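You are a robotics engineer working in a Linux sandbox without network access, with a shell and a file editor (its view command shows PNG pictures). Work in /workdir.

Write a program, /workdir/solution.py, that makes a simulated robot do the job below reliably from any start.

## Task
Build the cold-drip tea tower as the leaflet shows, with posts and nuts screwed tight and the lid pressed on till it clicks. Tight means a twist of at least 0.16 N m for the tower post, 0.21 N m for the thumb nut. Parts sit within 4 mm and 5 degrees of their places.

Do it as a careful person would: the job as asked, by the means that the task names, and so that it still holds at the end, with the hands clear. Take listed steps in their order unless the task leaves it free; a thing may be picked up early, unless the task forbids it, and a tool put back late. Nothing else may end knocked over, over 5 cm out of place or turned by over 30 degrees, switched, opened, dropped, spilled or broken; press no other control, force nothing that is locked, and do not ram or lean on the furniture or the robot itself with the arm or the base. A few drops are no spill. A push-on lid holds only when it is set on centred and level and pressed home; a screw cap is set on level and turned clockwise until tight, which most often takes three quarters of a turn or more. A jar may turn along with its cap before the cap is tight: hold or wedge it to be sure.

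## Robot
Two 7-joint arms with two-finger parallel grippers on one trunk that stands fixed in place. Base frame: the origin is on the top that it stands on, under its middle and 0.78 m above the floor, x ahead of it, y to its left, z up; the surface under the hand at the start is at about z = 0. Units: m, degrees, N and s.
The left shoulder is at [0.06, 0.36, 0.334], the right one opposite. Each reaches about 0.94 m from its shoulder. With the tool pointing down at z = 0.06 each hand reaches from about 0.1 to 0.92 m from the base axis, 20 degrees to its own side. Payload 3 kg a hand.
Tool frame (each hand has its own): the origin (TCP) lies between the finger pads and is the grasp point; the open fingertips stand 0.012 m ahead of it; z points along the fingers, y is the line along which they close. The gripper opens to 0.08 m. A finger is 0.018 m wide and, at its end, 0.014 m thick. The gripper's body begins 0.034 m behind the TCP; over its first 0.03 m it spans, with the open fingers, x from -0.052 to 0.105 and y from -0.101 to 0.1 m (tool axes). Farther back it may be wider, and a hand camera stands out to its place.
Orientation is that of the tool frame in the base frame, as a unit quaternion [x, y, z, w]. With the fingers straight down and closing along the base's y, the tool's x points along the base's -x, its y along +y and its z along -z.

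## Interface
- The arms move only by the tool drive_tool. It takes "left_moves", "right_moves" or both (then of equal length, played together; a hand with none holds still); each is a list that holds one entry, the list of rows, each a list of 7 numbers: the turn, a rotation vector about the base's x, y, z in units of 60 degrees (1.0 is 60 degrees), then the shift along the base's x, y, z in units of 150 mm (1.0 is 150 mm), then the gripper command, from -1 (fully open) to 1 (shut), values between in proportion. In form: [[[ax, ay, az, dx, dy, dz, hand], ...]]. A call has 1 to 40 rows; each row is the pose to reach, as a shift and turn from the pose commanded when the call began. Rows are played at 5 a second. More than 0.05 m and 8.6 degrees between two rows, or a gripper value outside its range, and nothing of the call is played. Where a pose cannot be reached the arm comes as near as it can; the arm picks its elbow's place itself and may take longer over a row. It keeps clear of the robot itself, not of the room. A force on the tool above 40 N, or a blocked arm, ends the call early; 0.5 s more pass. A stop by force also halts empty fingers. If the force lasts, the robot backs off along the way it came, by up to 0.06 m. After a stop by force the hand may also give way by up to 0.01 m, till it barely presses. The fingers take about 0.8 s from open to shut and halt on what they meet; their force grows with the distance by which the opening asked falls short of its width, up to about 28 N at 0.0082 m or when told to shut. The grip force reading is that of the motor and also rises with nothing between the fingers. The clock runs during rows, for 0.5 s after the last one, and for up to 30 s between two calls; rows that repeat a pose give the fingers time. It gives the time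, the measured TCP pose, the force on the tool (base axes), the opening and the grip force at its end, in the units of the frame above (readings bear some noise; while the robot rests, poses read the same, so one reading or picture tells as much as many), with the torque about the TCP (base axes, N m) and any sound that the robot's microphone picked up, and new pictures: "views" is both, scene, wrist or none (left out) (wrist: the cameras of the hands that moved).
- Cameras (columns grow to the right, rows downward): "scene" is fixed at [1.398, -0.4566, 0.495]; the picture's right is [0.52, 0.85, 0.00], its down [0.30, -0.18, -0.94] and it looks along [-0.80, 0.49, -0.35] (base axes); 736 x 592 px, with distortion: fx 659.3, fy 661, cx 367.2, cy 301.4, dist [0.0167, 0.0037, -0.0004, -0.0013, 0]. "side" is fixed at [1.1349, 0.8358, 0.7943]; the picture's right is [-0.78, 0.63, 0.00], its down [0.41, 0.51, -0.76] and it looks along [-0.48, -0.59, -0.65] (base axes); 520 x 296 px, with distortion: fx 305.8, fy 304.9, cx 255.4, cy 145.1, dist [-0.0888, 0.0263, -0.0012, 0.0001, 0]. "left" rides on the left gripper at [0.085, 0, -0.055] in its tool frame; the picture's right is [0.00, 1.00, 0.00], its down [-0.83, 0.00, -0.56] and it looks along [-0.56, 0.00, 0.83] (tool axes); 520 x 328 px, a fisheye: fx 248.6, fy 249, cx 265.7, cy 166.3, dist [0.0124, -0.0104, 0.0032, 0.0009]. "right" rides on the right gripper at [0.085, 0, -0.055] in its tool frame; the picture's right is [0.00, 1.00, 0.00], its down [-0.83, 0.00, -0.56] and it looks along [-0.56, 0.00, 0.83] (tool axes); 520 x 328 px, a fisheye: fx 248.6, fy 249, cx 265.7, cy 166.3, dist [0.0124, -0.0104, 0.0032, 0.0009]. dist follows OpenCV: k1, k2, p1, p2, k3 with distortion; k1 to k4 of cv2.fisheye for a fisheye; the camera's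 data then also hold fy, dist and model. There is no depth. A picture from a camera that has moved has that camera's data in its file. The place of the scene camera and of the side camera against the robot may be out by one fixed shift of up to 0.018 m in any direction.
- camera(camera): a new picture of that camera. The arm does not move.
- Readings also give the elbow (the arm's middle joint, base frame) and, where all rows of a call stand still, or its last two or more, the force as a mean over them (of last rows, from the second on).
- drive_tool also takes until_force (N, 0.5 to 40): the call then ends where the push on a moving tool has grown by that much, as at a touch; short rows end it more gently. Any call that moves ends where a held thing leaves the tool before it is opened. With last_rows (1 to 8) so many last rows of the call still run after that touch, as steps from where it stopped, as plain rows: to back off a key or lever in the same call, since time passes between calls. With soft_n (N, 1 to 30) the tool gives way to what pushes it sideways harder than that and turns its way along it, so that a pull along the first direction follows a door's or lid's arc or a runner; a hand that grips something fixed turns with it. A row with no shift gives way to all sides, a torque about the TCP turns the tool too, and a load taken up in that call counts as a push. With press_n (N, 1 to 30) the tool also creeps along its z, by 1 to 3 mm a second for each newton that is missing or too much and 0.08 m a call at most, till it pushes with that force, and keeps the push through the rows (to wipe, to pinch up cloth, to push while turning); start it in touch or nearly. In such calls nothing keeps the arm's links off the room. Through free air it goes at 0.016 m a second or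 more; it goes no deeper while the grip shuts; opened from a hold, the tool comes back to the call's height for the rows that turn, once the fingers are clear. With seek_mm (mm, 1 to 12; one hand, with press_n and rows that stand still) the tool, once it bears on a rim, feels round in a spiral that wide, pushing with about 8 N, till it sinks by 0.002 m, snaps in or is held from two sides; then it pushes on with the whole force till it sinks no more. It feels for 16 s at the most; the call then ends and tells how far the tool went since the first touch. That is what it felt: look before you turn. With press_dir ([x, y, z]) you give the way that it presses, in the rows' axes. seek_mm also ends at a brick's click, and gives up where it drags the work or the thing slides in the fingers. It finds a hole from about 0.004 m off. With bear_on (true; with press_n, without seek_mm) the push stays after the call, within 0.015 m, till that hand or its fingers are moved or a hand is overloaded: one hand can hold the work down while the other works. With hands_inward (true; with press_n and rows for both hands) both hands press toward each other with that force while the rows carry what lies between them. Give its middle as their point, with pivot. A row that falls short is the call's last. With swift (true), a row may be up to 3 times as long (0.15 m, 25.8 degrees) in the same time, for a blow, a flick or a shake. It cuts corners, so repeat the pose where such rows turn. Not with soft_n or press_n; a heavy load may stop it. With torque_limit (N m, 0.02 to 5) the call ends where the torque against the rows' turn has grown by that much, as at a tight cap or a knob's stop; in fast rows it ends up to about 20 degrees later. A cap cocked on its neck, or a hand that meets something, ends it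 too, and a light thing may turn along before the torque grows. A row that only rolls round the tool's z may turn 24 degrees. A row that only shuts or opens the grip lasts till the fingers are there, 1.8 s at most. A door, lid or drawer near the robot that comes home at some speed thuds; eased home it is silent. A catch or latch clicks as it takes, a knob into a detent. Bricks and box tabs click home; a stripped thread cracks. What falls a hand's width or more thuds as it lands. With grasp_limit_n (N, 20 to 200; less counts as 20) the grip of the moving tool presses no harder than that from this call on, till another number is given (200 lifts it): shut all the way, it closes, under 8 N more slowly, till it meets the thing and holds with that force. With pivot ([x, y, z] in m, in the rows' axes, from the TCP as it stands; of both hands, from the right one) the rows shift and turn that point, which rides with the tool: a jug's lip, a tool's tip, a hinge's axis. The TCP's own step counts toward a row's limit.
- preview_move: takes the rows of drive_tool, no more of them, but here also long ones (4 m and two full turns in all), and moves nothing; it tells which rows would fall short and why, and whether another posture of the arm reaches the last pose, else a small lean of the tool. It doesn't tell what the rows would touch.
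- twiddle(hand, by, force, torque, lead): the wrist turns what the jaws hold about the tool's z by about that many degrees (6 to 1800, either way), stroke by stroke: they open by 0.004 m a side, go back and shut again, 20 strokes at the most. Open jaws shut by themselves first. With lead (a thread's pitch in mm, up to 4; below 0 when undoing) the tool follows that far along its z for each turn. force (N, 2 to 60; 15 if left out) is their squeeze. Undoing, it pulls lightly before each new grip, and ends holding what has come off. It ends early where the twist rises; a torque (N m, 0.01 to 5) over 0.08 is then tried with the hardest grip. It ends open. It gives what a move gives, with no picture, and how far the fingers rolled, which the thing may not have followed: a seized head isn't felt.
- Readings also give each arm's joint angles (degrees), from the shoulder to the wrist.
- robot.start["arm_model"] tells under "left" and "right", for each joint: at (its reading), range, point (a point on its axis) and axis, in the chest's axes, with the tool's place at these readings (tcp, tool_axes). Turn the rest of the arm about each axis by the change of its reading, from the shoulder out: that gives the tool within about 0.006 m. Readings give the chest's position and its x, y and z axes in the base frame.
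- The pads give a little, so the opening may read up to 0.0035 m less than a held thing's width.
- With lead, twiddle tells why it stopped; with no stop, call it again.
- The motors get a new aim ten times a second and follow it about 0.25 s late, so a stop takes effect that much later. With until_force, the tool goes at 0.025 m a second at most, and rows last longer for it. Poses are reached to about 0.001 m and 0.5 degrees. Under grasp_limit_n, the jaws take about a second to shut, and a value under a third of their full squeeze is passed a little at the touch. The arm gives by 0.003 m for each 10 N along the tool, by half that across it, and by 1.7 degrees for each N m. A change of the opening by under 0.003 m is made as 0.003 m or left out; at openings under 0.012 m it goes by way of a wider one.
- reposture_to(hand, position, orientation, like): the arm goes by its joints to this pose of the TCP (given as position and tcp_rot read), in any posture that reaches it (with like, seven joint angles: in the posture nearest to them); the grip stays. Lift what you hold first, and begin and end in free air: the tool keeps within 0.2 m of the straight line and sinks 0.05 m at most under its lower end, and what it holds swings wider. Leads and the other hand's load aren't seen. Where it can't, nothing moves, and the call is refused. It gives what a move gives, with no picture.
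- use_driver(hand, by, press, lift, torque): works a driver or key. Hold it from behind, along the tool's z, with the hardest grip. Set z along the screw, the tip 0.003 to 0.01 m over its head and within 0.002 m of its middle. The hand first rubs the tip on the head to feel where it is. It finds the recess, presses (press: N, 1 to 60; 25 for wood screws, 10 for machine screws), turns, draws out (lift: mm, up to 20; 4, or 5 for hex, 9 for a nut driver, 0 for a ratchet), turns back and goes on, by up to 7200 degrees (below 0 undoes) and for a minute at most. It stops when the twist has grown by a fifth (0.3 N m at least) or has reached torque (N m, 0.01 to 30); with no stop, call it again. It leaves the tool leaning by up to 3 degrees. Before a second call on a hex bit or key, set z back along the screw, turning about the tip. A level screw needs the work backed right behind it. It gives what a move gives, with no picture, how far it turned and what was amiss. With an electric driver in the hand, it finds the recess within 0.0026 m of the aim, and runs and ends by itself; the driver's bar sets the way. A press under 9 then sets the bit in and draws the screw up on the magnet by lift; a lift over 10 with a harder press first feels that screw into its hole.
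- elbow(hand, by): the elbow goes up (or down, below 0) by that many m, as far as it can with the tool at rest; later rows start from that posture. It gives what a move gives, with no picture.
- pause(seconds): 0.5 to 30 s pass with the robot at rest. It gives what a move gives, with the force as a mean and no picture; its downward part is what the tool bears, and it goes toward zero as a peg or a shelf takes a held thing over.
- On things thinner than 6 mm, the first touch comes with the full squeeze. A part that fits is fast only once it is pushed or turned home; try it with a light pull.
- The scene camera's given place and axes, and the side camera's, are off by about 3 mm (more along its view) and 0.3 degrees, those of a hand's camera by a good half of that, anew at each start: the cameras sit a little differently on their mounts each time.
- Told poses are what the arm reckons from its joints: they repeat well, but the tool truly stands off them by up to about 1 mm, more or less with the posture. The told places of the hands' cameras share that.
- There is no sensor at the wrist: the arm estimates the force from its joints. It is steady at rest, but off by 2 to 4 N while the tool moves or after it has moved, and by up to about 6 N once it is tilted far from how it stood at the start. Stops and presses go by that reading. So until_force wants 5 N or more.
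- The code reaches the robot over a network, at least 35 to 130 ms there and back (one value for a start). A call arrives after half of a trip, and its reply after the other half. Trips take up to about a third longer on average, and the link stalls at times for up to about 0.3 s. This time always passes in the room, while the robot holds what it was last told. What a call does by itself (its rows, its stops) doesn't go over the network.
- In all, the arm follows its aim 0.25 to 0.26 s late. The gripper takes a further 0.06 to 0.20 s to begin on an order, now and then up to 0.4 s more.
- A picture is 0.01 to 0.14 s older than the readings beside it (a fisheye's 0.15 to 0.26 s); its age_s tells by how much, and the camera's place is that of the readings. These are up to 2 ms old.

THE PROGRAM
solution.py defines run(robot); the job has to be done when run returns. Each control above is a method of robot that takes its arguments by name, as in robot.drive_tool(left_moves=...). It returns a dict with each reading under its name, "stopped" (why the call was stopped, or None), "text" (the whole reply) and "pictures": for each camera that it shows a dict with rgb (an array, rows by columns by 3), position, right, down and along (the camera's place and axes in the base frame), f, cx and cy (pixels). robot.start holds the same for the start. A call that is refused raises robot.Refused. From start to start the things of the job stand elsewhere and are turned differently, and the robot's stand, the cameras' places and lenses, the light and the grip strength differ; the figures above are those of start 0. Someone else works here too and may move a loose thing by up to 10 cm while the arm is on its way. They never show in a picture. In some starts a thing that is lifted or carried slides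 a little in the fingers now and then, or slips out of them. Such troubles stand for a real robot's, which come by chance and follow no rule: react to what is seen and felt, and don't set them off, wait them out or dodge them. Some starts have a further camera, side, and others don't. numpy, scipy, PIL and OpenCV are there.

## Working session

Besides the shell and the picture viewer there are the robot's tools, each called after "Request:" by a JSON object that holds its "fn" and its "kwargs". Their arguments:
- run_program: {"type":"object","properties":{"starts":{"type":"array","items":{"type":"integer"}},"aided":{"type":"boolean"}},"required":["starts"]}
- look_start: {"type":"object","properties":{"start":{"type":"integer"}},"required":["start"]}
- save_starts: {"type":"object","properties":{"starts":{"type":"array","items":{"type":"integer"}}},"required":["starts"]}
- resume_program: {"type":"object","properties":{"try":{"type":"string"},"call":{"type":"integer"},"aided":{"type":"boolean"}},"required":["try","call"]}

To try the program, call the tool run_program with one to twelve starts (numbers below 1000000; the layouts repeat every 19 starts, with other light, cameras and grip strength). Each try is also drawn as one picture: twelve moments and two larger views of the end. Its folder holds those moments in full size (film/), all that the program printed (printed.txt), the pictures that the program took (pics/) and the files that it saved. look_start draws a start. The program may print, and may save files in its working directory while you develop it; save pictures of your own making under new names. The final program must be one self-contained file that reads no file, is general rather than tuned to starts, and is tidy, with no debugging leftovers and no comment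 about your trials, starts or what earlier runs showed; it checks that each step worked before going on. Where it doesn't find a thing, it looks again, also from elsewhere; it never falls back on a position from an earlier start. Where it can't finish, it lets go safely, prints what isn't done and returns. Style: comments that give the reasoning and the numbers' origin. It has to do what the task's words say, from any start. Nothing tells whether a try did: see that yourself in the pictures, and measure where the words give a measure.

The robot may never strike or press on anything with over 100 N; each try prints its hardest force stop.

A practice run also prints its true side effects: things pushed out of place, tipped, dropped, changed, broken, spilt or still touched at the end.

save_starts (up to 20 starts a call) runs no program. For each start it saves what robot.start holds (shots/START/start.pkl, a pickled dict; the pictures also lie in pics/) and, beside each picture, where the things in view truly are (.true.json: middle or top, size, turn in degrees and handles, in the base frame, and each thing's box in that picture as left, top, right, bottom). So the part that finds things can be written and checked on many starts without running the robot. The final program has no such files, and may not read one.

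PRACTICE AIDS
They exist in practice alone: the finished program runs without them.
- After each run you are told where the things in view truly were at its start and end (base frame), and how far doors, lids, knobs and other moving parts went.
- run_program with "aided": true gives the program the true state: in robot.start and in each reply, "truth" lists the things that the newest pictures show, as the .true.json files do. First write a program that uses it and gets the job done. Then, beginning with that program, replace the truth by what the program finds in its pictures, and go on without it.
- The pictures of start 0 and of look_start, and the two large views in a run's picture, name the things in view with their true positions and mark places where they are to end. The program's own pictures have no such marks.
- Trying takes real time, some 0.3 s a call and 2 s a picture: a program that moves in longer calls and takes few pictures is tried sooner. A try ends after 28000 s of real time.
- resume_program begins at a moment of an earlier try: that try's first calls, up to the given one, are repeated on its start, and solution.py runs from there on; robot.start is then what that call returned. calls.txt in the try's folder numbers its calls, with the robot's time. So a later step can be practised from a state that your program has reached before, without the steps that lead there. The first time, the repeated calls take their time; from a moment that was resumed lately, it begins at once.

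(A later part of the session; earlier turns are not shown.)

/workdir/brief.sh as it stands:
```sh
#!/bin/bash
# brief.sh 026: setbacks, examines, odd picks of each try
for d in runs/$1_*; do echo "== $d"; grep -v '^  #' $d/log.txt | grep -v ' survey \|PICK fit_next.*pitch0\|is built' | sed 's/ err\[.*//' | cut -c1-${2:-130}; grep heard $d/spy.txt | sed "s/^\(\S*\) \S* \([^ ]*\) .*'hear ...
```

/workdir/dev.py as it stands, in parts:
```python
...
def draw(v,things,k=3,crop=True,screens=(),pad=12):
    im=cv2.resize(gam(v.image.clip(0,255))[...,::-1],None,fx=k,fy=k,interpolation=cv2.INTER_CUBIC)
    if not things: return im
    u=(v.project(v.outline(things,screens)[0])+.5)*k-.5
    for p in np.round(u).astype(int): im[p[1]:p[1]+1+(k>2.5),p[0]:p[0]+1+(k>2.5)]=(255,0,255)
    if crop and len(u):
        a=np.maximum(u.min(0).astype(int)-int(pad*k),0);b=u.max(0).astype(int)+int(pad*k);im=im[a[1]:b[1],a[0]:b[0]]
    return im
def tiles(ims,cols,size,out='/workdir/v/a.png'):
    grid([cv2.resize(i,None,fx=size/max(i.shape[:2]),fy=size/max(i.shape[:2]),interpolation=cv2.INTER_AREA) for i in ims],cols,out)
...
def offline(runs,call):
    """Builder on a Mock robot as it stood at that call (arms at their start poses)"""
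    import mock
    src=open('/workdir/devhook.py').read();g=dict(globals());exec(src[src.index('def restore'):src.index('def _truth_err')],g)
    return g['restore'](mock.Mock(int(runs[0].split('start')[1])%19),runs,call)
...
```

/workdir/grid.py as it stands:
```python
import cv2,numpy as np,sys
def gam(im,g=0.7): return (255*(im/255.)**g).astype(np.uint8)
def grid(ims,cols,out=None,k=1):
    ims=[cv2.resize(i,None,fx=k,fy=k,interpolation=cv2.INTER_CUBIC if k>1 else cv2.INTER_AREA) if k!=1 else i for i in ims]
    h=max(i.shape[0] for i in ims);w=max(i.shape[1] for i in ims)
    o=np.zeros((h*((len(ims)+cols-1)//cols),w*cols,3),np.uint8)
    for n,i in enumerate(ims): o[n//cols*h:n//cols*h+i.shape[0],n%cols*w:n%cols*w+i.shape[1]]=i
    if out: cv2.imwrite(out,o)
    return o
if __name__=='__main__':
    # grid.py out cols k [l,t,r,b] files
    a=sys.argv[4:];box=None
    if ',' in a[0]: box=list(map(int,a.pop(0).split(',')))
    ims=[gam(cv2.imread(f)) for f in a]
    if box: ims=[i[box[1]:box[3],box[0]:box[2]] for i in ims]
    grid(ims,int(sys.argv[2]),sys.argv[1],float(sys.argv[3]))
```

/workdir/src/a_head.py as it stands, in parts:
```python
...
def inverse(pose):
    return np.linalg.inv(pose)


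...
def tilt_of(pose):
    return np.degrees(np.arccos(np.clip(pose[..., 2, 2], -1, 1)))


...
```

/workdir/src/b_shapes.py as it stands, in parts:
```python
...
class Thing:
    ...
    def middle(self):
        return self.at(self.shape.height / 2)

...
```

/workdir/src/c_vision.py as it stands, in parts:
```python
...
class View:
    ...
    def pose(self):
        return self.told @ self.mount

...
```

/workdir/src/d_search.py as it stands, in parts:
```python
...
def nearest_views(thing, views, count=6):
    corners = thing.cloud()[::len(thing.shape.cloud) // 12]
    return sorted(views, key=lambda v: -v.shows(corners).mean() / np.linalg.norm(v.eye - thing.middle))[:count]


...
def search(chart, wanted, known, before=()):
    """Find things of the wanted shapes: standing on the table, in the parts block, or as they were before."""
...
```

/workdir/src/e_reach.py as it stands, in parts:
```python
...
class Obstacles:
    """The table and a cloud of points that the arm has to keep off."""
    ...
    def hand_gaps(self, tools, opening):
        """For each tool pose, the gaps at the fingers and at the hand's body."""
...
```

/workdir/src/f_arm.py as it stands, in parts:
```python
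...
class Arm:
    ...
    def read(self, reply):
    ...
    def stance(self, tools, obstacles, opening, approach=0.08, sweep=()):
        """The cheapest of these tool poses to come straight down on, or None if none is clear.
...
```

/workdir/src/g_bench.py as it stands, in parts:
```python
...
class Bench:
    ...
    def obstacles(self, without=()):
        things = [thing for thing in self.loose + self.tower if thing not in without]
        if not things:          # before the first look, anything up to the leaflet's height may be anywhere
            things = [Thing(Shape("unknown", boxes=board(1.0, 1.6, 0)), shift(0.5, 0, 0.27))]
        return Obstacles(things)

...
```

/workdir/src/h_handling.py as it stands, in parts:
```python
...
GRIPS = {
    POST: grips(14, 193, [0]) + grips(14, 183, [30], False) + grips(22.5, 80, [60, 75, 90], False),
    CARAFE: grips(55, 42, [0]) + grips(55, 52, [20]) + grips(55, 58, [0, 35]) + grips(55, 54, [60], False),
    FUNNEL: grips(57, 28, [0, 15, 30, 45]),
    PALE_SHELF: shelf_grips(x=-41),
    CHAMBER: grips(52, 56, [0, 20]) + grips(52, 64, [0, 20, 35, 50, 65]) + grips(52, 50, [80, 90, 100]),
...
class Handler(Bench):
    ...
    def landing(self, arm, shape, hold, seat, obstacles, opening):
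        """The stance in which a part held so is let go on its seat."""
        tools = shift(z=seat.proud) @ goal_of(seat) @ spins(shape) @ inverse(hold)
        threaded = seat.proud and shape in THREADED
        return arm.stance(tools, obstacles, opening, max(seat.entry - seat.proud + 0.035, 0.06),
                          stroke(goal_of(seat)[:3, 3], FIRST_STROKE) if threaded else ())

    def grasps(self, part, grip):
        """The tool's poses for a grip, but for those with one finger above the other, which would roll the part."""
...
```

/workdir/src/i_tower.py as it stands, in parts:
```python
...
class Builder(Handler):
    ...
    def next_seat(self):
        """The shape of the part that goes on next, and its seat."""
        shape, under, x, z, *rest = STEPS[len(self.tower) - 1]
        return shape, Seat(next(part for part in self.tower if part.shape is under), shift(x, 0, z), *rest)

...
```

Request:
{"fn": "run_program", "kwargs": {"starts": [44,45,48,54,70,57,49,53], "aided": true}}

```text
start 44: the program ran to its end; ended at 1638 s after 888 calls; force stops 0; side effects: none; picture: runs/027_start44/film.png
truly, at the start (base frame, m): tower base middle [0.554, 0.209, 0.017], turned -91.0 degrees; pale shelf middle [0.745, 0.444, 0.017], turned -79.0 degrees; dark shelf middle [0.586, 0.452, 0.018], turned 50.0 degrees; tea carafe middle [0.716, 0.199, 0.031], turned -152.0 degrees; steel funnel middle [0.666, -0.241, 0.014], turned 69.0 degrees; leaf chamber middle [0.561, -0.079, 0.048], turned 94.0 degrees; filter stone middle [0.692, -0.089, 0.019], turned 63.0 degrees; drip spreader middle [0.755, 0.036, 0.009], turned -162.0 degrees; water tank middle [0.668, 0.047, 0.052], turned -94.0 degrees; tower post middle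 [0.571, -0.204, 0.115], turned 94.0 degrees; thumb nut middle [0.799, 0.17, 0.008], turned -13.0 degrees; tower post middle [0.567, -0.149, 0.115], turned 94.0 degrees; thumb nut middle [0.694, 0.293, 0.008], turned 88.0 degrees; tank lid middle [0.786, -0.135, 0.016], turned 48.0 degrees; teapot lid middle [0.347, 0.331, 0.116], turned 150.0 degrees; parts block middle [0.562, -0.094, 0.017], turned 94.0 degrees
truly, at the end (base frame, m): tower base middle [0.561, 0.202, 0.017], turned -89.0 degrees; pale shelf middle [0.561, 0.202, 0.121], turned -89.0 degrees; dark shelf middle [0.562, 0.202, 0.221], turned -89.0 degrees; tea carafe middle [0.561, 0.202, 0.046], turned 120.0 degrees; steel funnel middle [0.561, 0.202, 0.075], turned -132.0 degrees; leaf chamber middle [0.56, 0.202, 0.141], turned -25.0 degrees; filter stone middle [0.558, 0.202, 0.15], turned 48.0 degrees; drip spreader middle [0.56, 0.202, 0.179], turned -56.0 degrees; water tank middle [0.561, 0.203, 0.253], turned 177.0 degrees; tower post middle [0.562, 0.122, 0.131], turned 84.0 degrees; thumb nut middle [0.562, 0.122, 0.235], turned 98.0 degrees; tower post middle [0.559, 0.282, 0.131], turned -139.0 degrees; thumb nut middle [0.56, 0.282, 0.235], turned 160.0 degrees; tank lid middle [0.561, 0.203, 0.313], turned 144.0 degrees; tasting bowl middle [0.39, 0.69, 0.015], turned 90.0 degrees; tasting bowl middle [0.25, 0.6, 0.015], turned 90.0 degrees
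real 2058 s 7 v233 seen_in tower base m0.77/0.37 d[0.2 0.  0.2] T0.0 err[-0.4  0.7  0.2] trueT0 
  #887 v233 seen_in tank lid m0.68/0.26 d[-0.   0.8  0.7] T0.9 err[-0.5  0.3  0.3] trueT0 
The tea tower is built.

start 45: the program ran to its end; ended at 1441 s after 792 calls; force stops 0; side effects: none; picture: runs/027_start45/film.png
truly, at the start (base frame, m): tower base middle [0.6, 0.172, 0.017], turned 88.0 degrees; pale shelf middle [0.663, 0.522, 0.018], turned 102.0 degrees; dark shelf middle [0.585, 0.48, 0.018], turned 97.0 degrees; tea carafe middle [0.57, -0.307, 0.031], turned -108.0 degrees; steel funnel middle [0.435, 0.086, 0.014], turned -102.0 degrees; leaf chamber middle [0.736, -0.121, 0.036], turned 89.0 degrees; filter stone middle [0.726, -0.012, 0.019], turned -21.0 degrees; drip spreader middle [0.807, 0.006, 0.009], turned -18.0 degrees; water tank middle [0.738, 0.275, 0.052], turned -40.0 degrees; tower post middle [0.55, -0.203, 0.115], turned 85.0 degrees; thumb nut middle [0.636, 0.329, 0.008], turned 157.0 degrees; tower post middle [0.554, -0.148, 0.115], turned 85.0 degrees; thumb nut middle [0.706, 0.098, 0.008], turned -42.0 degrees; tank lid middle [0.782, -0.239, 0.016], turned 165.0 degrees; leaflet middle [0.372, -0.238, 0.133], turned 94.0 degrees; teapot lid middle [0.347, 0.281, 0.116], turned 150.0 degrees
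truly, at the end (base frame, m): tower base middle [0.62, 0.16, 0.017], turned 72.0 degrees; pale shelf middle [0.62, 0.161, 0.121], turned -108.0 degrees; dark shelf middle [0.621, 0.16, 0.221], turned 72.0 degrees; tea carafe middle [0.62, 0.161, 0.046], turned 6.0 degrees; steel funnel middle [0.62, 0.16, 0.075], turned -23.0 degrees; leaf chamber middle [0.621, 0.161, 0.141], turned 78.0 degrees; filter stone middle [0.62, 0.162, 0.15], turned -101.0 degrees; drip spreader middle [0.621, 0.162, 0.179], turned 121.0 degrees; water tank middle [0.62, 0.159, 0.253], turned 150.0 degrees; tower post middle [0.645, 0.236, 0.131], turned -179.0 degrees; thumb nut middle [0.596, 0.084, 0.235], turned 167.0 degrees; tower post middle [0.596, 0.084, 0.131], turned 167.0 degrees; thumb nut middle [0.645, 0.236, 0.235], turned -44.0 degrees; tank lid middle [0.62, 0.159, 0.315], turned -32.0 degrees; tasting bowl middle [0.39, 0.64, 0.015], turned 90.0 degrees; tasting bowl middle [0.25, 0.55, 0.015], turned 90.0 degrees
real 1862 s 190 seen_in tower base m0.73/0.39 d[ 0.  -0.1  1.4] T0.0 err[-0.5 -0.1  1.4] trueT0 
  #791 v190 seen_in tank lid m0.69/0.34 d[-0.2 -0.9 -0.3] T0.7 err[-0.7  0.  -1.4] trueT0 
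The tea tower is built.

start 48: the program ran to its end; ended at 1485 s after 780 calls; force stops 0; side effects: none; picture: runs/027_start48/film.png
truly, at the start (base frame, m): tower base middle [0.572, 0.063, 0.017], turned -165.0 degrees; pale shelf middle [0.642, 0.406, 0.018], turned -85.0 degrees; dark shelf middle [0.521, 0.478, 0.015], turned -73.0 degrees; tea carafe middle [0.627, -0.1, 0.031], turned 116.0 degrees; steel funnel middle [0.688, -0.217, 0.014], turned -174.0 degrees; leaf chamber middle [0.592, -0.251, 0.036], turned -133.0 degrees; filter stone middle [0.654, -0.426, 0.019], turned 142.0 degrees; drip spreader middle [0.738, 0.017, 0.009], turned -81.0 degrees; water tank middle [0.529, -0.406, 0.052], turned 178.0 degrees; tower post middle [0.524, -0.302, 0.115], turned 96.0 degrees; thumb nut middle [0.749, 0.089, 0.008], turned -51.0 degrees; tower post middle [0.518, -0.248, 0.115], turned 96.0 degrees; thumb nut middle [0.721, 0.231, 0.008], turned 7.0 degrees; tank lid middle [0.704, -0.318, 0.016], turned -160.0 degrees; shelf rest middle [0.6, 0.37, 0.006], turned 90.0 degrees; teapot lid middle [0.297, 0.182, 0.116], turned 150.0 degrees
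truly, at the end (base frame, m): tower base middle [0.57, 0.066, 0.017], turned -168.0 degrees; pale shelf middle [0.57, 0.066, 0.121], turned -168.0 degrees; dark shelf middle [0.569, 0.066, 0.221], turned -168.0 degrees; tea carafe middle [0.57, 0.066, 0.046], turned 92.0 degrees; steel funnel middle [0.57, 0.067, 0.075], turned -165.0 degrees; leaf chamber middle [0.571, 0.067, 0.141], turned 127.0 degrees; filter stone middle [0.57, 0.067, 0.15], turned 151.0 degrees; drip spreader middle [0.572, 0.067, 0.179], turned -17.0 degrees; water tank middle [0.57, 0.066, 0.253], turned -140.0 degrees; tower post middle [0.648, 0.083, 0.131], turned 38.0 degrees; thumb nut middle [0.492, 0.049, 0.235], turned -35.0 degrees; tower post middle [0.492, 0.049, 0.131], turned 94.0 degrees; thumb nut middle [0.648, 0.083, 0.235], turned 136.0 degrees; tank lid middle [0.57, 0.066, 0.313], turned 11.0 degrees; tasting bowl middle [0.34, 0.54, 0.015], turned 90.0 degrees
real 1868 s 9 v190 seen_in tower base m0.69/0.40 d[0.2 0.2 0.5] T0.0 err[-0.   0.5  0.5] trueT0 
  #779 v190 seen_in tank lid m0.69/0.17 d[-0.9  0.7  1. ] T2.7 err[-1.3  1.8  1. ] trueT0 
The tea tower is built.

start 54: the program ran to its end; ended at 1172 s after 490 calls; force stops 0; side effects: none; picture: runs/027_start54/film.png
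truly, at the start (base frame, m): tower base middle [0.665, 0.016, 0.017], turned 93.0 degrees; pale shelf middle [0.791, 0.222, 0.015], turned 89.0 degrees; dark shelf middle [0.596, 0.385, 0.012], turned -92.0 degrees; tea carafe middle [0.71, -0.15, 0.031], turned 93.0 degrees; steel funnel middle [0.714, -0.279, 0.014], turned 99.0 degrees; leaf chamber middle [0.792, -0.024, 0.036], turned 90.0 degrees; filter stone middle [0.704, -0.355, 0.019], turned 78.0 degrees; drip spreader middle [0.833, -0.257, 0.009], turned -60.0 degrees; water tank middle [0.475, -0.061, 0.052], turned -168.0 degrees; tower post middle [0.59, -0.385, 0.115], turned 83.0 degrees; thumb nut middle [0.646, 0.182, 0.008], turned -102.0 degrees; tower post middle [0.597, -0.33, 0.115], turned 83.0 degrees; thumb nut middle [0.85, 0.169, 0.008], turned -96.0 degrees; tank lid middle [0.817, -0.161, 0.016], turned 2.0 degrees; teapot lid middle [0.397, 0.131, 0.116], turned 150.0 degrees; dark teapot middle [0.4, 0.13, 0.053], turned 150.0 degrees
truly, at the end (base frame, m): tower base middle [0.667, 0.013, 0.017], turned 89.0 degrees; pale shelf middle [0.791, 0.222, 0.015], turned 89.0 degrees; dark shelf middle [0.596, 0.385, 0.012], turned -92.0 degrees; tea carafe middle [0.668, 0.013, 0.046], turned 97.0 degrees; steel funnel middle [0.668, 0.013, 0.075], turned 72.0 degrees; leaf chamber middle [0.604, -0.261, 0.048], turned -71.0 degrees; filter stone middle [0.704, -0.355, 0.019], turned 78.0 degrees; drip spreader middle [0.833, -0.257, 0.009], turned -60.0 degrees; water tank middle [0.475, -0.061, 0.052], turned -168.0 degrees; tower post middle [0.669, 0.093, 0.131], turned 23.0 degrees; thumb nut middle [0.552, 0.04, 0.008], turned -137.0 degrees; tower post middle [0.665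, -0.067, 0.131], turned 112.0 degrees; thumb nut middle [0.259, 0.045, 0.008], turned -19.0 degrees; tank lid middle [0.561, -0.029, 0.016], turned 152.0 degrees; tasting bowl middle [0.44, 0.49, 0.015], turned 90.0 degrees; leaflet middle [0.43, -0.36, 0.133], turned 90.0 degrees
real 1753 s place.
Not done: fit the pale shelf, fit the leaf chamber, fit the filter stone, fit the drip spreader, fit the dark shelf, fit the thumb nut, fit the thumb nut, fit the water tank, fit the tank lid.

start 70: the program ran to its end; ended at 1667 s after 841 calls; force stops 0; side effects: none; picture: runs/027_start70/film.png
truly, at the start (base frame, m): tower base middle [0.662, 0.253, 0.017], turned -101.0 degrees; pale shelf middle [0.701, 0.563, 0.018], turned -77.0 degrees; dark shelf middle [0.587, 0.511, 0.016], turned -93.0 degrees; tea carafe middle [0.788, 0.02, 0.031], turned 125.0 degrees; steel funnel middle [0.761, -0.09, 0.014], turned 125.0 degrees; leaf chamber middle [0.608, -0.294, 0.036], turned -81.0 degrees; filter stone middle [0.732, -0.212, 0.019], turned 48.0 degrees; drip spreader middle [0.521, 0.11, 0.009], turned 32.0 degrees; water tank middle [0.641, 0.023, 0.06], turned 90.0 degrees; tower post middle [0.64, -0.192, 0.115], turned 90.0 degrees; thumb nut middle [0.636, 0.104, 0.008], turned 169.0 degrees; tower post middle [0.64, -0.137, 0.115], turned 90.0 degrees; thumb nut middle [0.777, 0.134, 0.008], turned -149.0 degrees; tank lid middle [0.81, -0.207, 0.016], turned 173.0 degrees; teapot lid middle [0.397, 0.281, 0.116], turned 150.0 degrees; dark teapot middle [0.4, 0.28, 0.053], turned 150.0 degrees
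truly, at the end (base frame, m): tower base middle [0.661, 0.252, 0.017], turned -104.0 degrees; pale shelf middle [0.661, 0.252, 0.121], turned -104.0 degrees; dark shelf middle [0.661, 0.252, 0.221], turned 77.0 degrees; tea carafe middle [0.661, 0.252, 0.046], turned 32.0 degrees; steel funnel middle [0.661, 0.251, 0.075], turned 63.0 degrees; leaf chamber middle [0.66, 0.253, 0.141], turned 128.0 degrees; filter stone middle [0.66, 0.252, 0.15], turned 132.0 degrees; drip spreader middle [0.662, 0.253, 0.179], turned 102.0 degrees; water tank middle [0.661, 0.252, 0.253], turned 55.0 degrees; tower post middle [0.679, 0.33, 0.131], turned -136.0 degrees; thumb nut middle [0.679, 0.33, 0.235], turned -90.0 degrees; tower post middle [0.642, 0.174, 0.131], turned -104.0 degrees; thumb nut middle [0.642, 0.174, 0.235], turned -132.0 degrees; tank lid middle [0.661, 0.252, 0.313], turned 167.0 degrees; tasting bowl middle [0.44, 0.64, 0.015], turned 90.0 degrees; tasting bowl middle [0.3, 0.55, 0.015], turned 90.0 degrees
real 2011 s T0 
  #840 v207 seen_in tower base m0.74/0.43 d[0.1 0.1 0.7] T0.0 err[0.7 0.3 0.7] trueT0 
  #840 v207 seen_in tank lid m0.70/0.32 d[0.  0.3 0.3] T0.6 err[0.8 0.4 0.5] trueT0 
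The tea tower is built.

start 57: the program ran to its end; ended at 1619 s after 835 calls; force stops 0; side effects: none; picture: runs/027_start57/film.png
truly, at the start (base frame, m): tower base middle [0.569, 0.23, 0.017], turned 91.0 degrees; pale shelf middle [0.666, 0.594, 0.014], turned -83.0 degrees; dark shelf middle [0.545, 0.492, 0.018], turned 102.0 degrees; tea carafe middle [0.692, 0.027, 0.031], turned -177.0 degrees; steel funnel middle [0.667, -0.208, 0.014], turned -31.0 degrees; leaf chamber middle [0.588, 0.089, 0.027], turned -62.0 degrees; filter stone middle [0.513, -0.256, 0.019], turned -36.0 degrees; drip spreader middle [0.729, 0.145, 0.009], turned -107.0 degrees; water tank middle [0.43, 0.118, 0.052], turned 12.0 degrees; tower post middle [0.52, -0.16, 0.115], turned 90.0 degrees; thumb nut middle [0.714, 0.356, 0.008], turned 61.0 degrees; tower post middle [0.52, -0.105, 0.115], turned 90.0 degrees; thumb nut middle [0.683, 0.232, 0.008], turned -174.0 degrees; tank lid middle [0.713, -0.1, 0.016], turned 147.0 degrees; leaflet middle [0.344, -0.212, 0.133], turned 96.0 degrees; parts block middle [0.52, -0.05, 0.017], turned 90.0 degrees
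truly, at the end (base frame, m): tower base middle [0.566, 0.234, 0.017], turned 91.0 degrees; pale shelf middle [0.566, 0.234, 0.121], turned -89.0 degrees; dark shelf middle [0.566, 0.233, 0.221], turned 91.0 degrees; tea carafe middle [0.566, 0.234, 0.046], turned 103.0 degrees; steel funnel middle [0.568, 0.234, 0.075], turned -91.0 degrees; leaf chamber middle [0.567, 0.233, 0.141], turned 169.0 degrees; filter stone middle [0.566, 0.233, 0.15], turned -90.0 degrees; drip spreader middle [0.567, 0.234, 0.179], turned 145.0 degrees; water tank middle [0.567, 0.234, 0.253], turned 60.0 degrees; tower post middle [0.565, 0.313, 0.131], turned -116.0 degrees; thumb nut middle [0.568, 0.154, 0.235], turned 152.0 degrees; tower post middle [0.568, 0.154, 0.131], turned -115.0 degrees; thumb nut middle [0.565, 0.313, 0.235], turned 159.0 degrees; tank lid middle [0.567, 0.234, 0.315], turned -42.0 degrees; tasting bowl middle [0.34, 0.69, 0.015], turned 90.0 degrees; tasting bowl middle [0.38, 0.54, 0.015], turned 90.0 degrees
real 2152 s 4 v215 seen_in tower base m0.68/0.39 d[-0.1 -0.2  0.3] T0.1 err[-0.3 -0.5  0.3] trueT0 
  #834 v215 seen_in tank lid m0.58/0.19 d[0.1 0.5 0.9] T0.9 err[-0.9  0.  -1.3] trueT0 
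The tea tower is built.

start 49: the program ran to its end; ended at 1784 s after 896 calls; force stops 0; side effects: none; picture: runs/027_start49/film.png
truly, at the start (base frame, m): tower base middle [0.528, 0.136, 0.017], turned 84.0 degrees; pale shelf middle [0.629, 0.423, 0.017], turned -106.0 degrees; dark shelf middle [0.494, 0.489, 0.014], turned -79.0 degrees; tea carafe middle [0.597, -0.104, 0.031], turned 109.0 degrees; steel funnel middle [0.553, -0.224, 0.014], turned 107.0 degrees; leaf chamber middle [0.445, -0.187, 0.048], turned 92.0 degrees; filter stone middle [0.625, -0.367, 0.019], turned 147.0 degrees; drip spreader middle [0.661, -0.244, 0.009], turned 127.0 degrees; water tank middle [0.393, 0.006, 0.052], turned -173.0 degrees; tower post middle [0.448, -0.312, 0.115], turned 92.0 degrees; thumb nut middle [0.527, -0.134, 0.008], turned -79.0 degrees; tower post middle [0.447, -0.257, 0.115], turned 92.0 degrees; thumb nut middle [0.658, 0.217, 0.008], turned 131.0 degrees; tank lid middle [0.654, 0.001, 0.016], turned 45.0 degrees; linen napkin middle [0.594, -0.552, 0.016], its own corners [[0.579, -0.573, 0.001], [0.607, -0.482, 0.001], [0.553, -0.459, 0.024], [0.545, -0.682, 0.002]], 30% lying open; shelf rest middle [0.55, 0.37, 0.006], turned 90.0 degrees
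truly, at the end (base frame, m): tower base middle [0.533, 0.127, 0.017], turned 78.0 degrees; pale shelf middle [0.533, 0.127, 0.121], turned -101.0 degrees; dark shelf middle [0.533, 0.127, 0.221], turned 78.0 degrees; tea carafe middle [0.533, 0.126, 0.046], turned 52.0 degrees; steel funnel middle [0.535, 0.128, 0.075], turned -9.0 degrees; leaf chamber middle [0.533, 0.127, 0.141], turned 78.0 degrees; filter stone middle [0.534, 0.126, 0.15], turned 28.0 degrees; drip spreader middle [0.533, 0.128, 0.179], turned -136.0 degrees; water tank middle [0.533, 0.127, 0.253], turned -113.0 degrees; tower post middle [0.549, 0.205, 0.131], turned 21.0 degrees; thumb nut middle [0.517, 0.048, 0.235], turned -116.0 degrees; tower post middle [0.517, 0.048, 0.131], turned 134.0 degrees; thumb nut middle [0.549, 0.205, 0.235], turned -111.0 degrees; tank lid middle [0.533, 0.127, 0.313], turned 93.0 degrees; tasting bowl middle [0.29, 0.54, 0.015], turned 90.0 degrees
real 2849 s 5 v238 seen_in tower base m0.76/0.37 d[-1.1  0.8  0.4] T0.0 err[ 0.2 -0.8  0.4] trueT0 
  #895 v238 seen_in tank lid m0.68/0.29 d[0.2 0.7 0.4] T1.6 err[ 0.2 -0.6  0.3] trueT0 
The tea tower is built.

start 53: the program ran to its end; ended at 1317 s after 737 calls; force stops 0; side effects: none; picture: runs/027_start53/film.png
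truly, at the start (base frame, m): tower base middle [0.533, 0.096, 0.017], turned 100.0 degrees; pale shelf middle [0.69, 0.439, 0.014], turned -77.0 degrees; dark shelf middle [0.561, 0.45, 0.017], turned 107.0 degrees; tea carafe middle [0.618, -0.115, 0.031], turned 87.0 degrees; steel funnel middle [0.635, -0.206, 0.014], turned -101.0 degrees; leaf chamber middle [0.495, -0.179, 0.048], turned 88.0 degrees; filter stone middle [0.497, -0.422, 0.019], turned 176.0 degrees; drip spreader middle [0.636, -0.339, 0.009], turned 133.0 degrees; water tank middle [0.499, -0.089, 0.06], turned 88.0 degrees; tower post middle [0.49, -0.304, 0.115], turned 88.0 degrees; thumb nut middle [0.734, 0.266, 0.008], turned 135.0 degrees; tower post middle [0.492, -0.249, 0.115], turned 88.0 degrees; thumb nut middle [0.606, 0.274, 0.008], turned 85.0 degrees; tank lid middle [0.769, -0.173, 0.016], turned 82.0 degrees; parts block middle [0.494, -0.194, 0.017], turned 88.0 degrees; leaflet middle [0.283, -0.322, 0.133], turned 102.0 degrees
truly, at the end (base frame, m): tower base middle [0.53, 0.092, 0.017], turned 97.0 degrees; pale shelf middle [0.53, 0.093, 0.121], turned -83.0 degrees; dark shelf middle [0.53, 0.092, 0.221], turned 96.0 degrees; tea carafe middle [0.53, 0.092, 0.046], turned -3.0 degrees; steel funnel middle [0.53, 0.093, 0.075], turned -55.0 degrees; leaf chamber middle [0.531, 0.093, 0.141], turned 178.0 degrees; filter stone middle [0.53, 0.094, 0.15], turned -103.0 degrees; drip spreader middle [0.53, 0.093, 0.179], turned -29.0 degrees; water tank middle [0.53, 0.092, 0.253], turned 39.0 degrees; tower post middle [0.521, 0.172, 0.131], turned -41.0 degrees; thumb nut middle [0.521, 0.172, 0.235], turned -136.0 degrees; tower post middle [0.539, 0.013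, 0.131], turned -52.0 degrees; thumb nut middle [0.539, 0.013, 0.235], turned 155.0 degrees; tank lid middle [0.53, 0.092, 0.313], turned 130.0 degrees; tasting bowl middle [0.34, 0.54, 0.015], turned 90.0 degrees
real 1763 s 
  #736 v175 seen_in tower base m0.76/0.37 d[1.5 0.2 0.5] T0.0 err[0.7 0.2 0.5] trueT0 
  #736 v175 seen_in tank lid m0.62/0.20 d[-0.5  1.3  1.6] T0.5 err[0.4 1.4 1.7] trueT0 
The tea tower is built.
```

```bash
cd /workdir; ./brief.sh 027 | cut -c1-220; grep -v '^  ' runs/027_start54/log.txt | cut -c1-200
```

```text
== runs/027_start44
#49 PICK relay thumb nut [0.694 0.293 0.008] left pitch0 h15 cost2.8
Setback: the dark shelf has turned in the fingers.
#505 EXAMINE dark shelf [0.587 0.452 0.018] T0 m0.80 -> T0 m0.82 (T0 m0.82)
Setback: the dark shelf has slipped out of the left hand.
#566 EXAMINE dark shelf [0.54  0.21  0.214] T3 m0.44 -> T10 m0.76 (T10 m0.76)
#566 PICK relay tank lid [ 0.787 -0.135  0.015] right pitch0 h29 cost1.8
#830 PICK fit_next water tank [0.668 0.047 0.052] right pitch20 h96 cost1.4
#883 press_home<fasten<build<run snap
== runs/027_start45
#50 PICK relay thumb nut [0.636 0.329 0.008] left pitch15 h17 cost2.9
#70 PICK relay thumb nut [0.705 0.098 0.008] left pitch0 h15 cost4.6
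#89 PICK relay tank lid [ 0.781 -0.24   0.016] right pitch15 h32 cost4.0
#436 PICK fit_next drip spreader [0.805 0.006 0.01 ] left pitch15 h20 cost2.7
#739 PICK fit_next water tank [0.738 0.275 0.053] left pitch20 h96 cost1.4
#781 let_go<fit_next<build<run snap
== runs/027_start48
#50 PICK relay thumb nut [0.749 0.09  0.007] left pitch15 h17 cost5.6
Setback: the left hand met something beside the tea carafe.
#329 EXAMINE tea carafe [ 0.685 -0.131  0.031] T0 m0.74 -> T0 m0.84 (T180 m0.74)
#447 PICK fit_next drip spreader [0.739 0.017 0.009] right pitch15 h20 cost2.6
#775 press_home<fasten<build<run snap
== runs/027_start49
#50 PICK relay thumb nut [0.659 0.217 0.007] left pitch0 h15 cost2.7
Setback: the filter stone has turned in the fingers.
#432 PICK relay thumb nut [ 0.536 -0.037  0.007] right pitch0 h15 cost4.0
#453 PICK relay tank lid [ 0.655 -0.001  0.015] left pitch15 h32 cost2.0
Setback: no hand can get the filter stone to its place.
Setback: no hand can get the filter stone to its place.
#537 PICK relay filter stone [0.403 0.159 0.018] right pitch0 h42 cost3.8
#891 press_home<fasten<build<run snap
== runs/027_start53
#732 press_home<fasten<build<run snap
== runs/027_start54
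#52 PICK relay leaf chamber [ 0.792 -0.024  0.037] right pitch20 h64 cost1.5
#73 PICK relay thumb nut [0.646 0.181 0.007] left pitch15 h17 cost4.8
#94 PICK relay thumb nut [0.85  0.168 0.008] left pitch15 h17 cost5.3
#114 PICK relay tank lid [ 0.818 -0.161  0.016] right pitch15 h32 cost2.2
#232 PICK relay thumb nut [ 0.552 -0.086  0.007] right pitch15 h17 cost7.9
Setback: no hand can get the pale shelf to its place.
Setback: no hand can get the pale shelf to its place.
Setback: no hand can get the pale shelf to its place.
Setback: no hand can get the pale shelf to its place.
Not done: fit the pale shelf, fit the leaf chamber, fit the filter stone, fit the drip spreader, fit the dark shelf, fit the thumb
== runs/027_start57
#57 EXAMINE leaf chamber [0.397 0.526 0.036] T0 m0.30 -> T53 m0.25 (T21 m0.15)
#65 EXAMINE leaf chamber [0.589 0.089 0.026] T45 m0.63 -> T46 m0.71 (T138 m0.30)
#65 PICK relay leaf chamber [0.588 0.089 0.027] left pitch20 h64 cost2.0
#84 PICK relay thumb nut [0.713 0.356 0.007] left pitch0 h15 cost4.4
#105 PICK relay thumb nut [0.683 0.233 0.007] left pitch0 h15 cost3.3
Setback: the thumb nut has slipped out of the left hand.
#156 EXAMINE pale shelf [0.666 0.593 0.014] T16 m0.84 -> T17 m0.88 (T17 m0.88)
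#164 EXAMINE thumb nut [0.691 0.191 0.007] T0 m0.76 -> T180 m0.73 (T11 m0.54)
#164 PICK relay thumb nut [0.691 0.191 0.007] left pitch180 h1 cost1.5
#197 PICK relay tank lid [ 0.713 -0.101  0.015] right pitch15 h32 cost2.1
#522 PICK fit_next drip spreader [0.729 0.145 0.009] left pitch15 h20 cost1.9
#823 set_fingers<let_go<fit_next<build snap
== runs/027_start70
#48 PICK relay tower post [ 0.639 -0.191  0.114] right pitch0 h193 cost2.9
#68 PICK relay tea carafe [0.787 0.02  0.032] right pitch20 h52 cost2.5
#89 PICK relay steel funnel [ 0.76  -0.089  0.015] left pitch15 h28 cost4.3
#113 PICK relay filter stone [ 0.731 -0.211  0.018] right pitch15 h36 cost5.0
#133 PICK relay thumb nut [0.777 0.134 0.008] left pitch0 h15 cost3.3
#154 PICK relay thumb nut [0.635 0.104 0.008] right pitch15 h17 cost5.3
#178 PICK relay tank lid [ 0.809 -0.206  0.016] right pitch0 h29 cost6.1
#476 PICK fit_next leaf chamber [ 0.607 -0.293  0.037] right pitch20 h64 cost4.8
#836 press_home<fasten<build<run snap
#52 survey base 64; leafl 64 T60; teapo 0; sprea 85; shelf 84 T12; block 80; funne 78; shelf 78 T18; nut 76; tank 75; lid 74; caraf 74; bowl 74; chamb 73; bowl 73; stone 68; nut 68; bowl 68; post 46; 
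#52 PICK relay leaf chamber [ 0.792 -0.024  0.037] right pitch20 h64 cost1.5
#73 PICK relay thumb nut [0.646 0.181 0.007] left pitch15 h17 cost4.8
#94 PICK relay thumb nut [0.85  0.168 0.008] left pitch15 h17 cost5.3
#114 PICK relay tank lid [ 0.818 -0.161  0.016] right pitch15 h32 cost2.2
#138 PICK fit_next tower post [ 0.597 -0.33   0.115] right pitch0 h193 cost2.9
#232 PICK relay thumb nut [ 0.552 -0.086  0.007] right pitch15 h17 cost7.9
#255 PICK fit_next tower post [ 0.591 -0.385  0.115] right pitch0 h193 cost3.2
#351 PICK fit_next tea carafe [ 0.711 -0.15   0.032] right pitch0 h58 cost2.0
#373 PICK fit_next steel funnel [ 0.715 -0.28   0.014] right pitch0 h28 cost1.8
Setback: no hand can get the pale shelf to its place.
#425 survey base 63; leafl 60 T60; teapo 0; block 86; shelf 82 T12; sprea 80; nut 79; bowl 78; tank 77; lid 75; shelf 75 T18; stone 73; bowl 71; bowl 69; nut 63; chamb 42; beake 24
Setback: no hand can get the pale shelf to its place.
#455 survey base 63; leafl 65 T60; teapo 0; block 88; sprea 85; shelf 80 T13; shelf 77 T17; lid 77; nut 75; bowl 75; tank 74; bowl 73; stone 73; bowl 70; nut 53; chamb 40; beake 35
Setback: no hand can get the pale shelf to its place.
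#487 survey base 63; leafl 63 T60; teapo 0; block 88; sprea 85; shelf 84 T12; nut 81; shelf 79 T18; lid 78; bowl 75; tank 74; bowl 74; stone 72; bowl 69; nut 65; chamb 39; beake 35
Setback: no hand can get the pale shelf to its place.
Not done: fit the pale shelf, fit the leaf chamber, fit the filter stone, fit the drip spreader, fit the dark shelf, fit the thumb nut, fit the thumb nut, fit the water tank, fit the tank lid.
```

```bash
cd /workdir && cat > t5.py <<'E'
from dev import *
b=offline(['027_start54'],487)
shape,seat=b.next_seat();part=[t for t in b.loose if t.shape is shape][0]
print(part.pose.round(3),tilt_of(part.pose))
for t in b.loose+b.tower: print(t.name,t.middle.round(2)[:2],end='; ')
others=b.obstacles(without=[part])
print()
print('land',[(a.side,[bool(b.landing(a,shape,inverse(g.pose),seat,others,g.width+.01)) for g in GRIPS[shape] if g.fits]) for a in b.arms])
for O,n in((b.obstacles(),'all'),(Obstacles([part]),'alone')):
  print('pick',n,[(a.side,[int(bool(a.stance(b.grasps(part,g),O,g.gape))) for g in GRIPS[shape]]) for a in b.arms])
for g in GRIPS[shape]: print(round(g.pose[2,3],4),round(180-tilt_of(g.pose)),(Obstacles([part]).hand_gaps(b.grasps(part,g),g.gape)*1e3).round(1).tolist(),(b.obstacles().hand_gaps(b.grasps(part,g),g.gape)*1e3).round(1).tolist())
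vs=nearest_views(part,b.chart.views,2)
tiles([draw(v,[part]) for v in vs],2,(520,328))
E
python3 t5.py
```

```text
[[ 0.017 -0.956  0.294  0.789]
 [ 1.     0.016 -0.005  0.221]
 [-0.     0.294  0.956  0.009]
 [ 0.     0.     0.     1.   ]] 17.081532407191034
leaflet [ 0.45 -0.36]; teapot [0.39 0.14]; parts block [ 0.6  -0.28]; tea bowl [0.48 0.34]; tea bowl [0.44 0.49]; tea bowl [0.3 0.4]; steel beaker [ 0.32 -0.09]; pale shelf [0.79 0.22]; leaf chamber [ 0.61 -0.26]; filter stone [ 0.7  -0.35]; drip spreader [ 0.83 -0.26]; dark shelf [0.6  0.38]; thumb nut [0.55 0.04]; thumb nut [0.26 0.05]; water tank [ 0.48 -0.06]; tank lid [ 0.56 -0.03]; tower base [0.67 0.01]; tower post [ 0.67 -0.07]; tower post [0.67 0.09]; tea carafe [0.67 0.01]; steel funnel [0.67 0.01]; 
land [('right', [True, True, True]), ('left', [True, True, True])]
pick all [('right', [0, 0, 0, 0, 0, 0, 0, 0, 0, 0, 0, 0, 0]), ('left', [0, 0, 0, 0, 0, 0, 0, 0, 0, 0, 0, 0, 0])]
pick alone [('right', [0, 0, 0, 0, 0, 0, 0, 0, 0, 0, 0, 0, 0]), ('left', [0, 0, 0, 0, 0, 0, 0, 0, 0, 0, 0, 0, 0])]
0.015 0 [[-3.8, 25.8], [-3.8, 25.8]] [[-3.8, 25.8], [-3.8, 25.8]]
0.0175 0 [[-0.3, 28.2], [-0.4, 28.2]] [[-0.3, 28.2], [-0.4, 28.2]]
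0.0195 0 [[2.0, 30.1], [2.0, 30.1]] [[2.0, 30.1], [2.0, 30.1]]
0.0175 0 [[-0.4, 28.2], [-0.4, 28.2]] [[-0.4, 28.2], [-0.4, 28.2]]
0.0175 20 [[-2.8, 19.0], [-2.8, 19.0]] [[-2.8, 19.0], [-2.8, 19.0]]
0.0175 20 [[-2.8, 17.0], [-2.8, 17.0]] [[-2.8, 17.0], [-2.8, 17.0]]
0.0175 40 [[-3.5, 7.0], [-3.5, 7.1]] [[-3.5, 7.0], [-3.5, 7.1]]
0.0175 40 [[-3.5, -14.7], [-3.5, -14.9]] [[-3.5, -14.7], [-3.5, -14.9]]
0.0195 0 [[2.0, 30.1], [2.0, 30.1]] [[2.0, 30.1], [2.0, 30.1]]
0.0195 20 [[-0.4, 20.9], [-0.4, 21.0]] [[-0.4, 20.9], [-0.4, 21.0]]
0.0195 20 [[-0.4, 18.8], [-0.4, 18.8]] [[-0.4, 18.8], [-0.4, 18.8]]
0.0195 40 [[-1.2, 9.0], [-1.2, 9.0]] [[-1.2, 9.0], [-1.2, 9.0]]
0.0195 40 [[-1.2, -12.8], [-1.2, -12.9]] [[-1.2, -12.8], [-1.2, -12.9]]Traceback (most recent call last):
  File "/workdir/t5.py", line 13, in <module>
    tiles([draw(v,[part]) for v in vs],2,(520,328))
    ~~~~~^^^^^^^^^^^^^^^^^^^^^^^^^^^^^^^^^^^^^^^^^^
  File "/workdir/dev.py", line 26, in tiles
    grid([cv2.resize(i,None,fx=size/max(i.shape[:2]),fy=size/max(i.shape[:2]),interpolation=cv2.INTER_AREA) for i in ims],cols,out)
                               ~~~~^~~~~~~~~~~~~~~~~
TypeError: unsupported operand type(s) for /: 'tuple' and 'int'
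```

```bash
cd /workdir && grep -n -B5 -A1 'met something' runs/027_start48/log.txt | cut -c1-170; echo; grep -n -B4 -A7 'stone has turned' runs/027_start49/log.txt | cut -c1-170; grep 'survey' runs/027_start49/log.txt | cut -c1-260; sed -n '/^def freedom/,/^def /p;/^def resting/,/^def /p' src/*.py | head -40
```

```text
54-  #261 v62 seen_in tower base m0.76/0.34 d[ 0.1 -0.2  0.4] T0.0 err[-0.4 -0.   0.4] trueT0 
55-  #261 v62 seen_in tower post m0.69/0.19 d[ 0.3  0.2 -0.2] T0.1 err[ 0.1  0.3 -0.4] trueT0 
56-#277 PICK fit_next tea carafe [ 0.628 -0.099  0.031] left pitch0 h58 cost2.3
57-  #281 v63 pick tea carafe m0.87/0.31 d[-0.4  0.1  0.1] T0.0 err[0.4 1.  0.5] trueT0 
58-  #283 v64 pick tea carafe m0.40/0.18 d[0.1 0.2 0.3] T0.0 err[-55.6  32.2   0.9] trueT0 
59:Setback: the left hand met something beside the tea carafe.
60-#329 EXAMINE tea carafe [ 0.685 -0.131  0.031] T0 m0.74 -> T0 m0.84 (T180 m0.74) err[0.5 0.6 0.2] trueT0

110-  #387 v100 hold filter stone m0.62 slip[-0.1  0.1  0.3] piv[-0.  -0.2 -0. ] err[ 0.8 -0.2 -1.2] trueT1 
111-  #387 v100 check_load tower base m0.70/0.38 d[ 0.  -0.  -0.9] T0.0 err[ 1.7 -0.5 -0.9] trueT0 
112-  #390 v101 hold filter stone m0.42 slip[4.3 0.1 8.1] piv[ -0.  -36.3  -0. ] err[ 8.6  6.3 -3.9] trueT1 
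113-  #390 v101 check_load tower base m0.70/0.36 d[-0.1  0.1 -0.7] T0.1 err[ 1.6 -0.4 -0.7] trueT0 
114:Setback: the filter stone has turned in the fingers.
115-  #392 v102 hold filter stone m0.60 slip[-7.3 -0.  -4.1] piv[ 0.1 34.6  0. ] err[ 1.6 -0.3 -1. ] trueT1 
116-  #395 v103 hold filter stone m0.73 slip[-0.5  0.7 -0.3] piv[-0.1  1.   0. ] err[ 1.3 -0.3 -0.7] trueT1 
117-  #397 v104 hold filter stone m0.75 slip[-0.2 -0.   0. ] piv[ 0.1  0.2 -0. ] err[ 1.2 -1.4 -0.4] trueT0 
118-  #400 v105 hold filter stone m0.78 slip[-0.3  0.1 -0.3] piv[ 0.  -0.1 -0. ] err[ 0.4 -1.5 -0.7] trueT0 
119-#432 survey base 70; leafl 22 T60; teapo 0; block 92; sprea 88; tank 79; lid 77; shelf 77 T5; nut 76; bowl 75; bowl 75; bowl 75; nut 71; stone 69; beake 24
120-#432 PICK relay thumb nut [ 0.536 -0.037  0.007] right pitch0 h15 cost4.0
121-  #436 v120 pick thumb nut m0.76/0.08 d[-0.3  0.7 -0.2] T0.0 err[ 0.3 -0.9 -0.8] trueT0 
#50 survey base 71; leafl 27 T60; teapo 0; shelf 89 T6; sprea 86; caraf 80; funne 79; lid 79; block 78; shelf 76 T5; stone 74; bowl 74; tank 73; nut 73; bowl 71; nut 69; bowl 63; post 49; chamb 44; post 44; beake 41
#432 survey base 70; leafl 22 T60; teapo 0; block 92; sprea 88; tank 79; lid 77; shelf 77 T5; nut 76; bowl 75; bowl 75; bowl 75; nut 71; stone 69; beake 24
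#505 survey base 70; leafl 45 T60; teapo 0; block 92; sprea 83; lid 79; nut 79; bowl 76; bowl 75; nut 74; shelf 74 T5; bowl 68; tank 65; stone 64; beake 35
#537 survey base 70; leafl 38 T60; teapo 0; block 91; sprea 90; lid 78; shelf 77 T4; tank 75; bowl 75; bowl 74; nut 73; nut 68; bowl 63; stone 60; beake 33
def resting(shape, tilt, yaws):
    """Poses of a thing that touches the table at that tilt, with its middle over the origin."""
    pose = turn(tilt * EY) @ shift(z=-shape.height / 2)
    pose = shift(z=-apply(pose, shape.cloud)[:, 2].min()) @ pose
    return [turn(yaw * EZ) @ pose for yaw in yaws]


def freedom(thing):
def freedom(thing):
    """How a thing on the table may be off: shelves lean on their rest, toppled things on anything."""
    toppled = thing.shape.is_round and tilt_of(thing.pose) > 1
    return LOOSE if toppled or thing.shape in SHELVES else STANDING


def nearest_views(thing, views, count=6):
```

```bash
cd /workdir && sed -n 94,110p runs/027_start49/log.txt | cut -c1-130; cat > t6.py <<'E'
import re,glob,collections,numpy as np
d=collections.defaultdict(list);st=[]
for f in sorted(glob.glob('runs/02[267]_start*/log.txt')):
    L=open(f).read().split('\n')
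    for a,b in zip(L,L[1:]):
        ma,mb=(re.match(r'  #\d+ v\d+ pick (.*) m([-\d.]+)/',x) for x in(a,b))
        if ma and mb: d[ma[1]].append((float(ma[2]),2*float(mb[2])-float(ma[2])))
    s=[l for l in L if 'hold filter' in l]
    if s: st.append(re.search(r'm[\d.]+',s[-1])[0][2:]+'/'+''.join(re.search(r'm([\d.]+)',l)[1][1:] for l in L if 'seen_in filter' in l or 'inspect filter' in l))
for k,v in d.items(): v=np.sort(v,0);print(k,len(v),v[:3,0].round(2),v[:3,1].round(2))
print(st)
E
python3 t6.py; grep -n 'LIKELY *[,=]' src/c_vision.py src/d_search.py | head -3
```

```text
  #354 v89 check_load tower base m0.70/0.42 d[ 0.3  1.  -0.3] T0.0 err[ 0.3 -0.2 -0.3] trueT0 
  #357 v90 hold leaf chamber m0.65 slip[-0.2  0.1 -0.4] piv[-0.  -0.1 -0. ] err[ 0.6 -0.9  0.3] trueT0 
  #357 v90 check_load tower base m0.68/0.40 d[ 0.2 -0.1 -0.1] T0.0 err[ 0.5 -0.3 -0.1] trueT0 
  #360 v91 seen_in tower base m0.68/0.41 d[-0.3  0.2 -0.2] T0.0 err[ 0.2 -0.1 -0.2] trueT0 
  #360 v91 seen_in leaf chamber m0.63/0.22 d[ 0.1 -0.8  0.5] T0.4 err[ 0.5 -0.6  0.3] trueT0 
#360 PICK fit_next filter stone [ 0.625 -0.369  0.018] right pitch0 h42 cost1.5
  #365 v92 pick filter stone m0.78/0.21 d[0.2 0.1 0. ] T0.0 err[ 0.1 -1.7 -0.7] trueT0 
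  #367 v93 pick filter stone m0.80/0.17 d[-0.3  0.1  0.1] T0.0 err[-0.1 -1.6 -0.6] trueT0 
  #372 v94 hold filter stone m0.73 slip[-0.2  0.7  0. ] piv[-0.1  0.3  0. ] err[ 0.1 -1.1 -0.9] trueT0 
  #374 v95 hold filter stone m0.72 slip[-0.3 -1.   0.4] piv[ 0.  -0.2 -0. ] err[ 0.9 -1.2 -1.5] trueT0 
  #376 v96 hold filter stone m0.62 slip[-0.3  0.1 -0.2] piv[ 0.  -0.1 -0. ] err[ 0.8 -0.1 -1.3] trueT0 
  #376 v96 check_load tower base m0.70/0.40 d[ 1.3 -0.5 -0.6] T0.1 err[ 1.5 -0.5 -0.6] trueT0 
  #379 v97 hold filter stone m0.42 slip[7.5 0.1 5.3] piv[ -0.  -35.5   0. ] err[ 5.9  4.2 -1.3] trueT0 
  #379 v97 check_load tower base m0.71/0.38 d[ 0.2  0.  -0.7] T0.1 err[ 1.7 -0.5 -0.7] trueT0 
  #383 v98 hold filter stone m0.76 slip[-9.5  0.6  0.2] piv[-0.1 36.1 -0. ] err[ 0.9 -0.7 -0.9] trueT35 
  #385 v99 hold filter stone m0.70 slip[ 0.1 -0.9 -0.4] piv[-0.   0.6  0. ] err[ 1.5 -0.4 -0.3] trueT1 
  #387 v100 hold filter stone m0.62 slip[-0.1  0.1  0.3] piv[-0.  -0.2 -0. ] err[ 0.8 -0.2 -1.2] trueT1 
thumb nut 67 [0.56 0.63 0.65] [0.55 0.55 0.67]
tower post 45 [0.37 0.4  0.44] [0.4  0.42 0.44]
tea carafe 24 [0.71 0.78 0.79] [-0.07  0.73  0.76]
steel funnel 25 [0.64 0.67 0.68] [-0.1   0.57  0.68]
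pale shelf 21 [0.81 0.84 0.84] [0.79 0.8  0.8 ]
leaf chamber 21 [0.55 0.57 0.58] [0.67 0.69 0.69]
filter stone 28 [0.76 0.76 0.76] [0.71 0.76 0.8 ]
drip spreader 19 [0.56 0.61 0.63] [0.51 0.54 0.54]
dark shelf 22 [0.77 0.8  0.8 ] [0.71 0.74 0.77]
water tank 20 [0.61 0.63 0.63] [0.67 0.69 0.69]
tank lid 29 [0.65 0.68 0.68] [0.58 0.6  0.62]
['.30/.41', '.33/.37', '.48/.46', '.31/.39', '.31/.39', '.26/.49.45', '.39/.40', '.28/.35', '.31/.44', '.62/.63', '.35/.43', '.40/.47', '.34/.42', '.31/.35', '.39/.39', '.29/.42', '.45/.45', '.32/.40', '.34/.40.45']
src/c_vision.py:251:SEEN, LIKELY, SURE = 0.22, 0.32, 0.44
```

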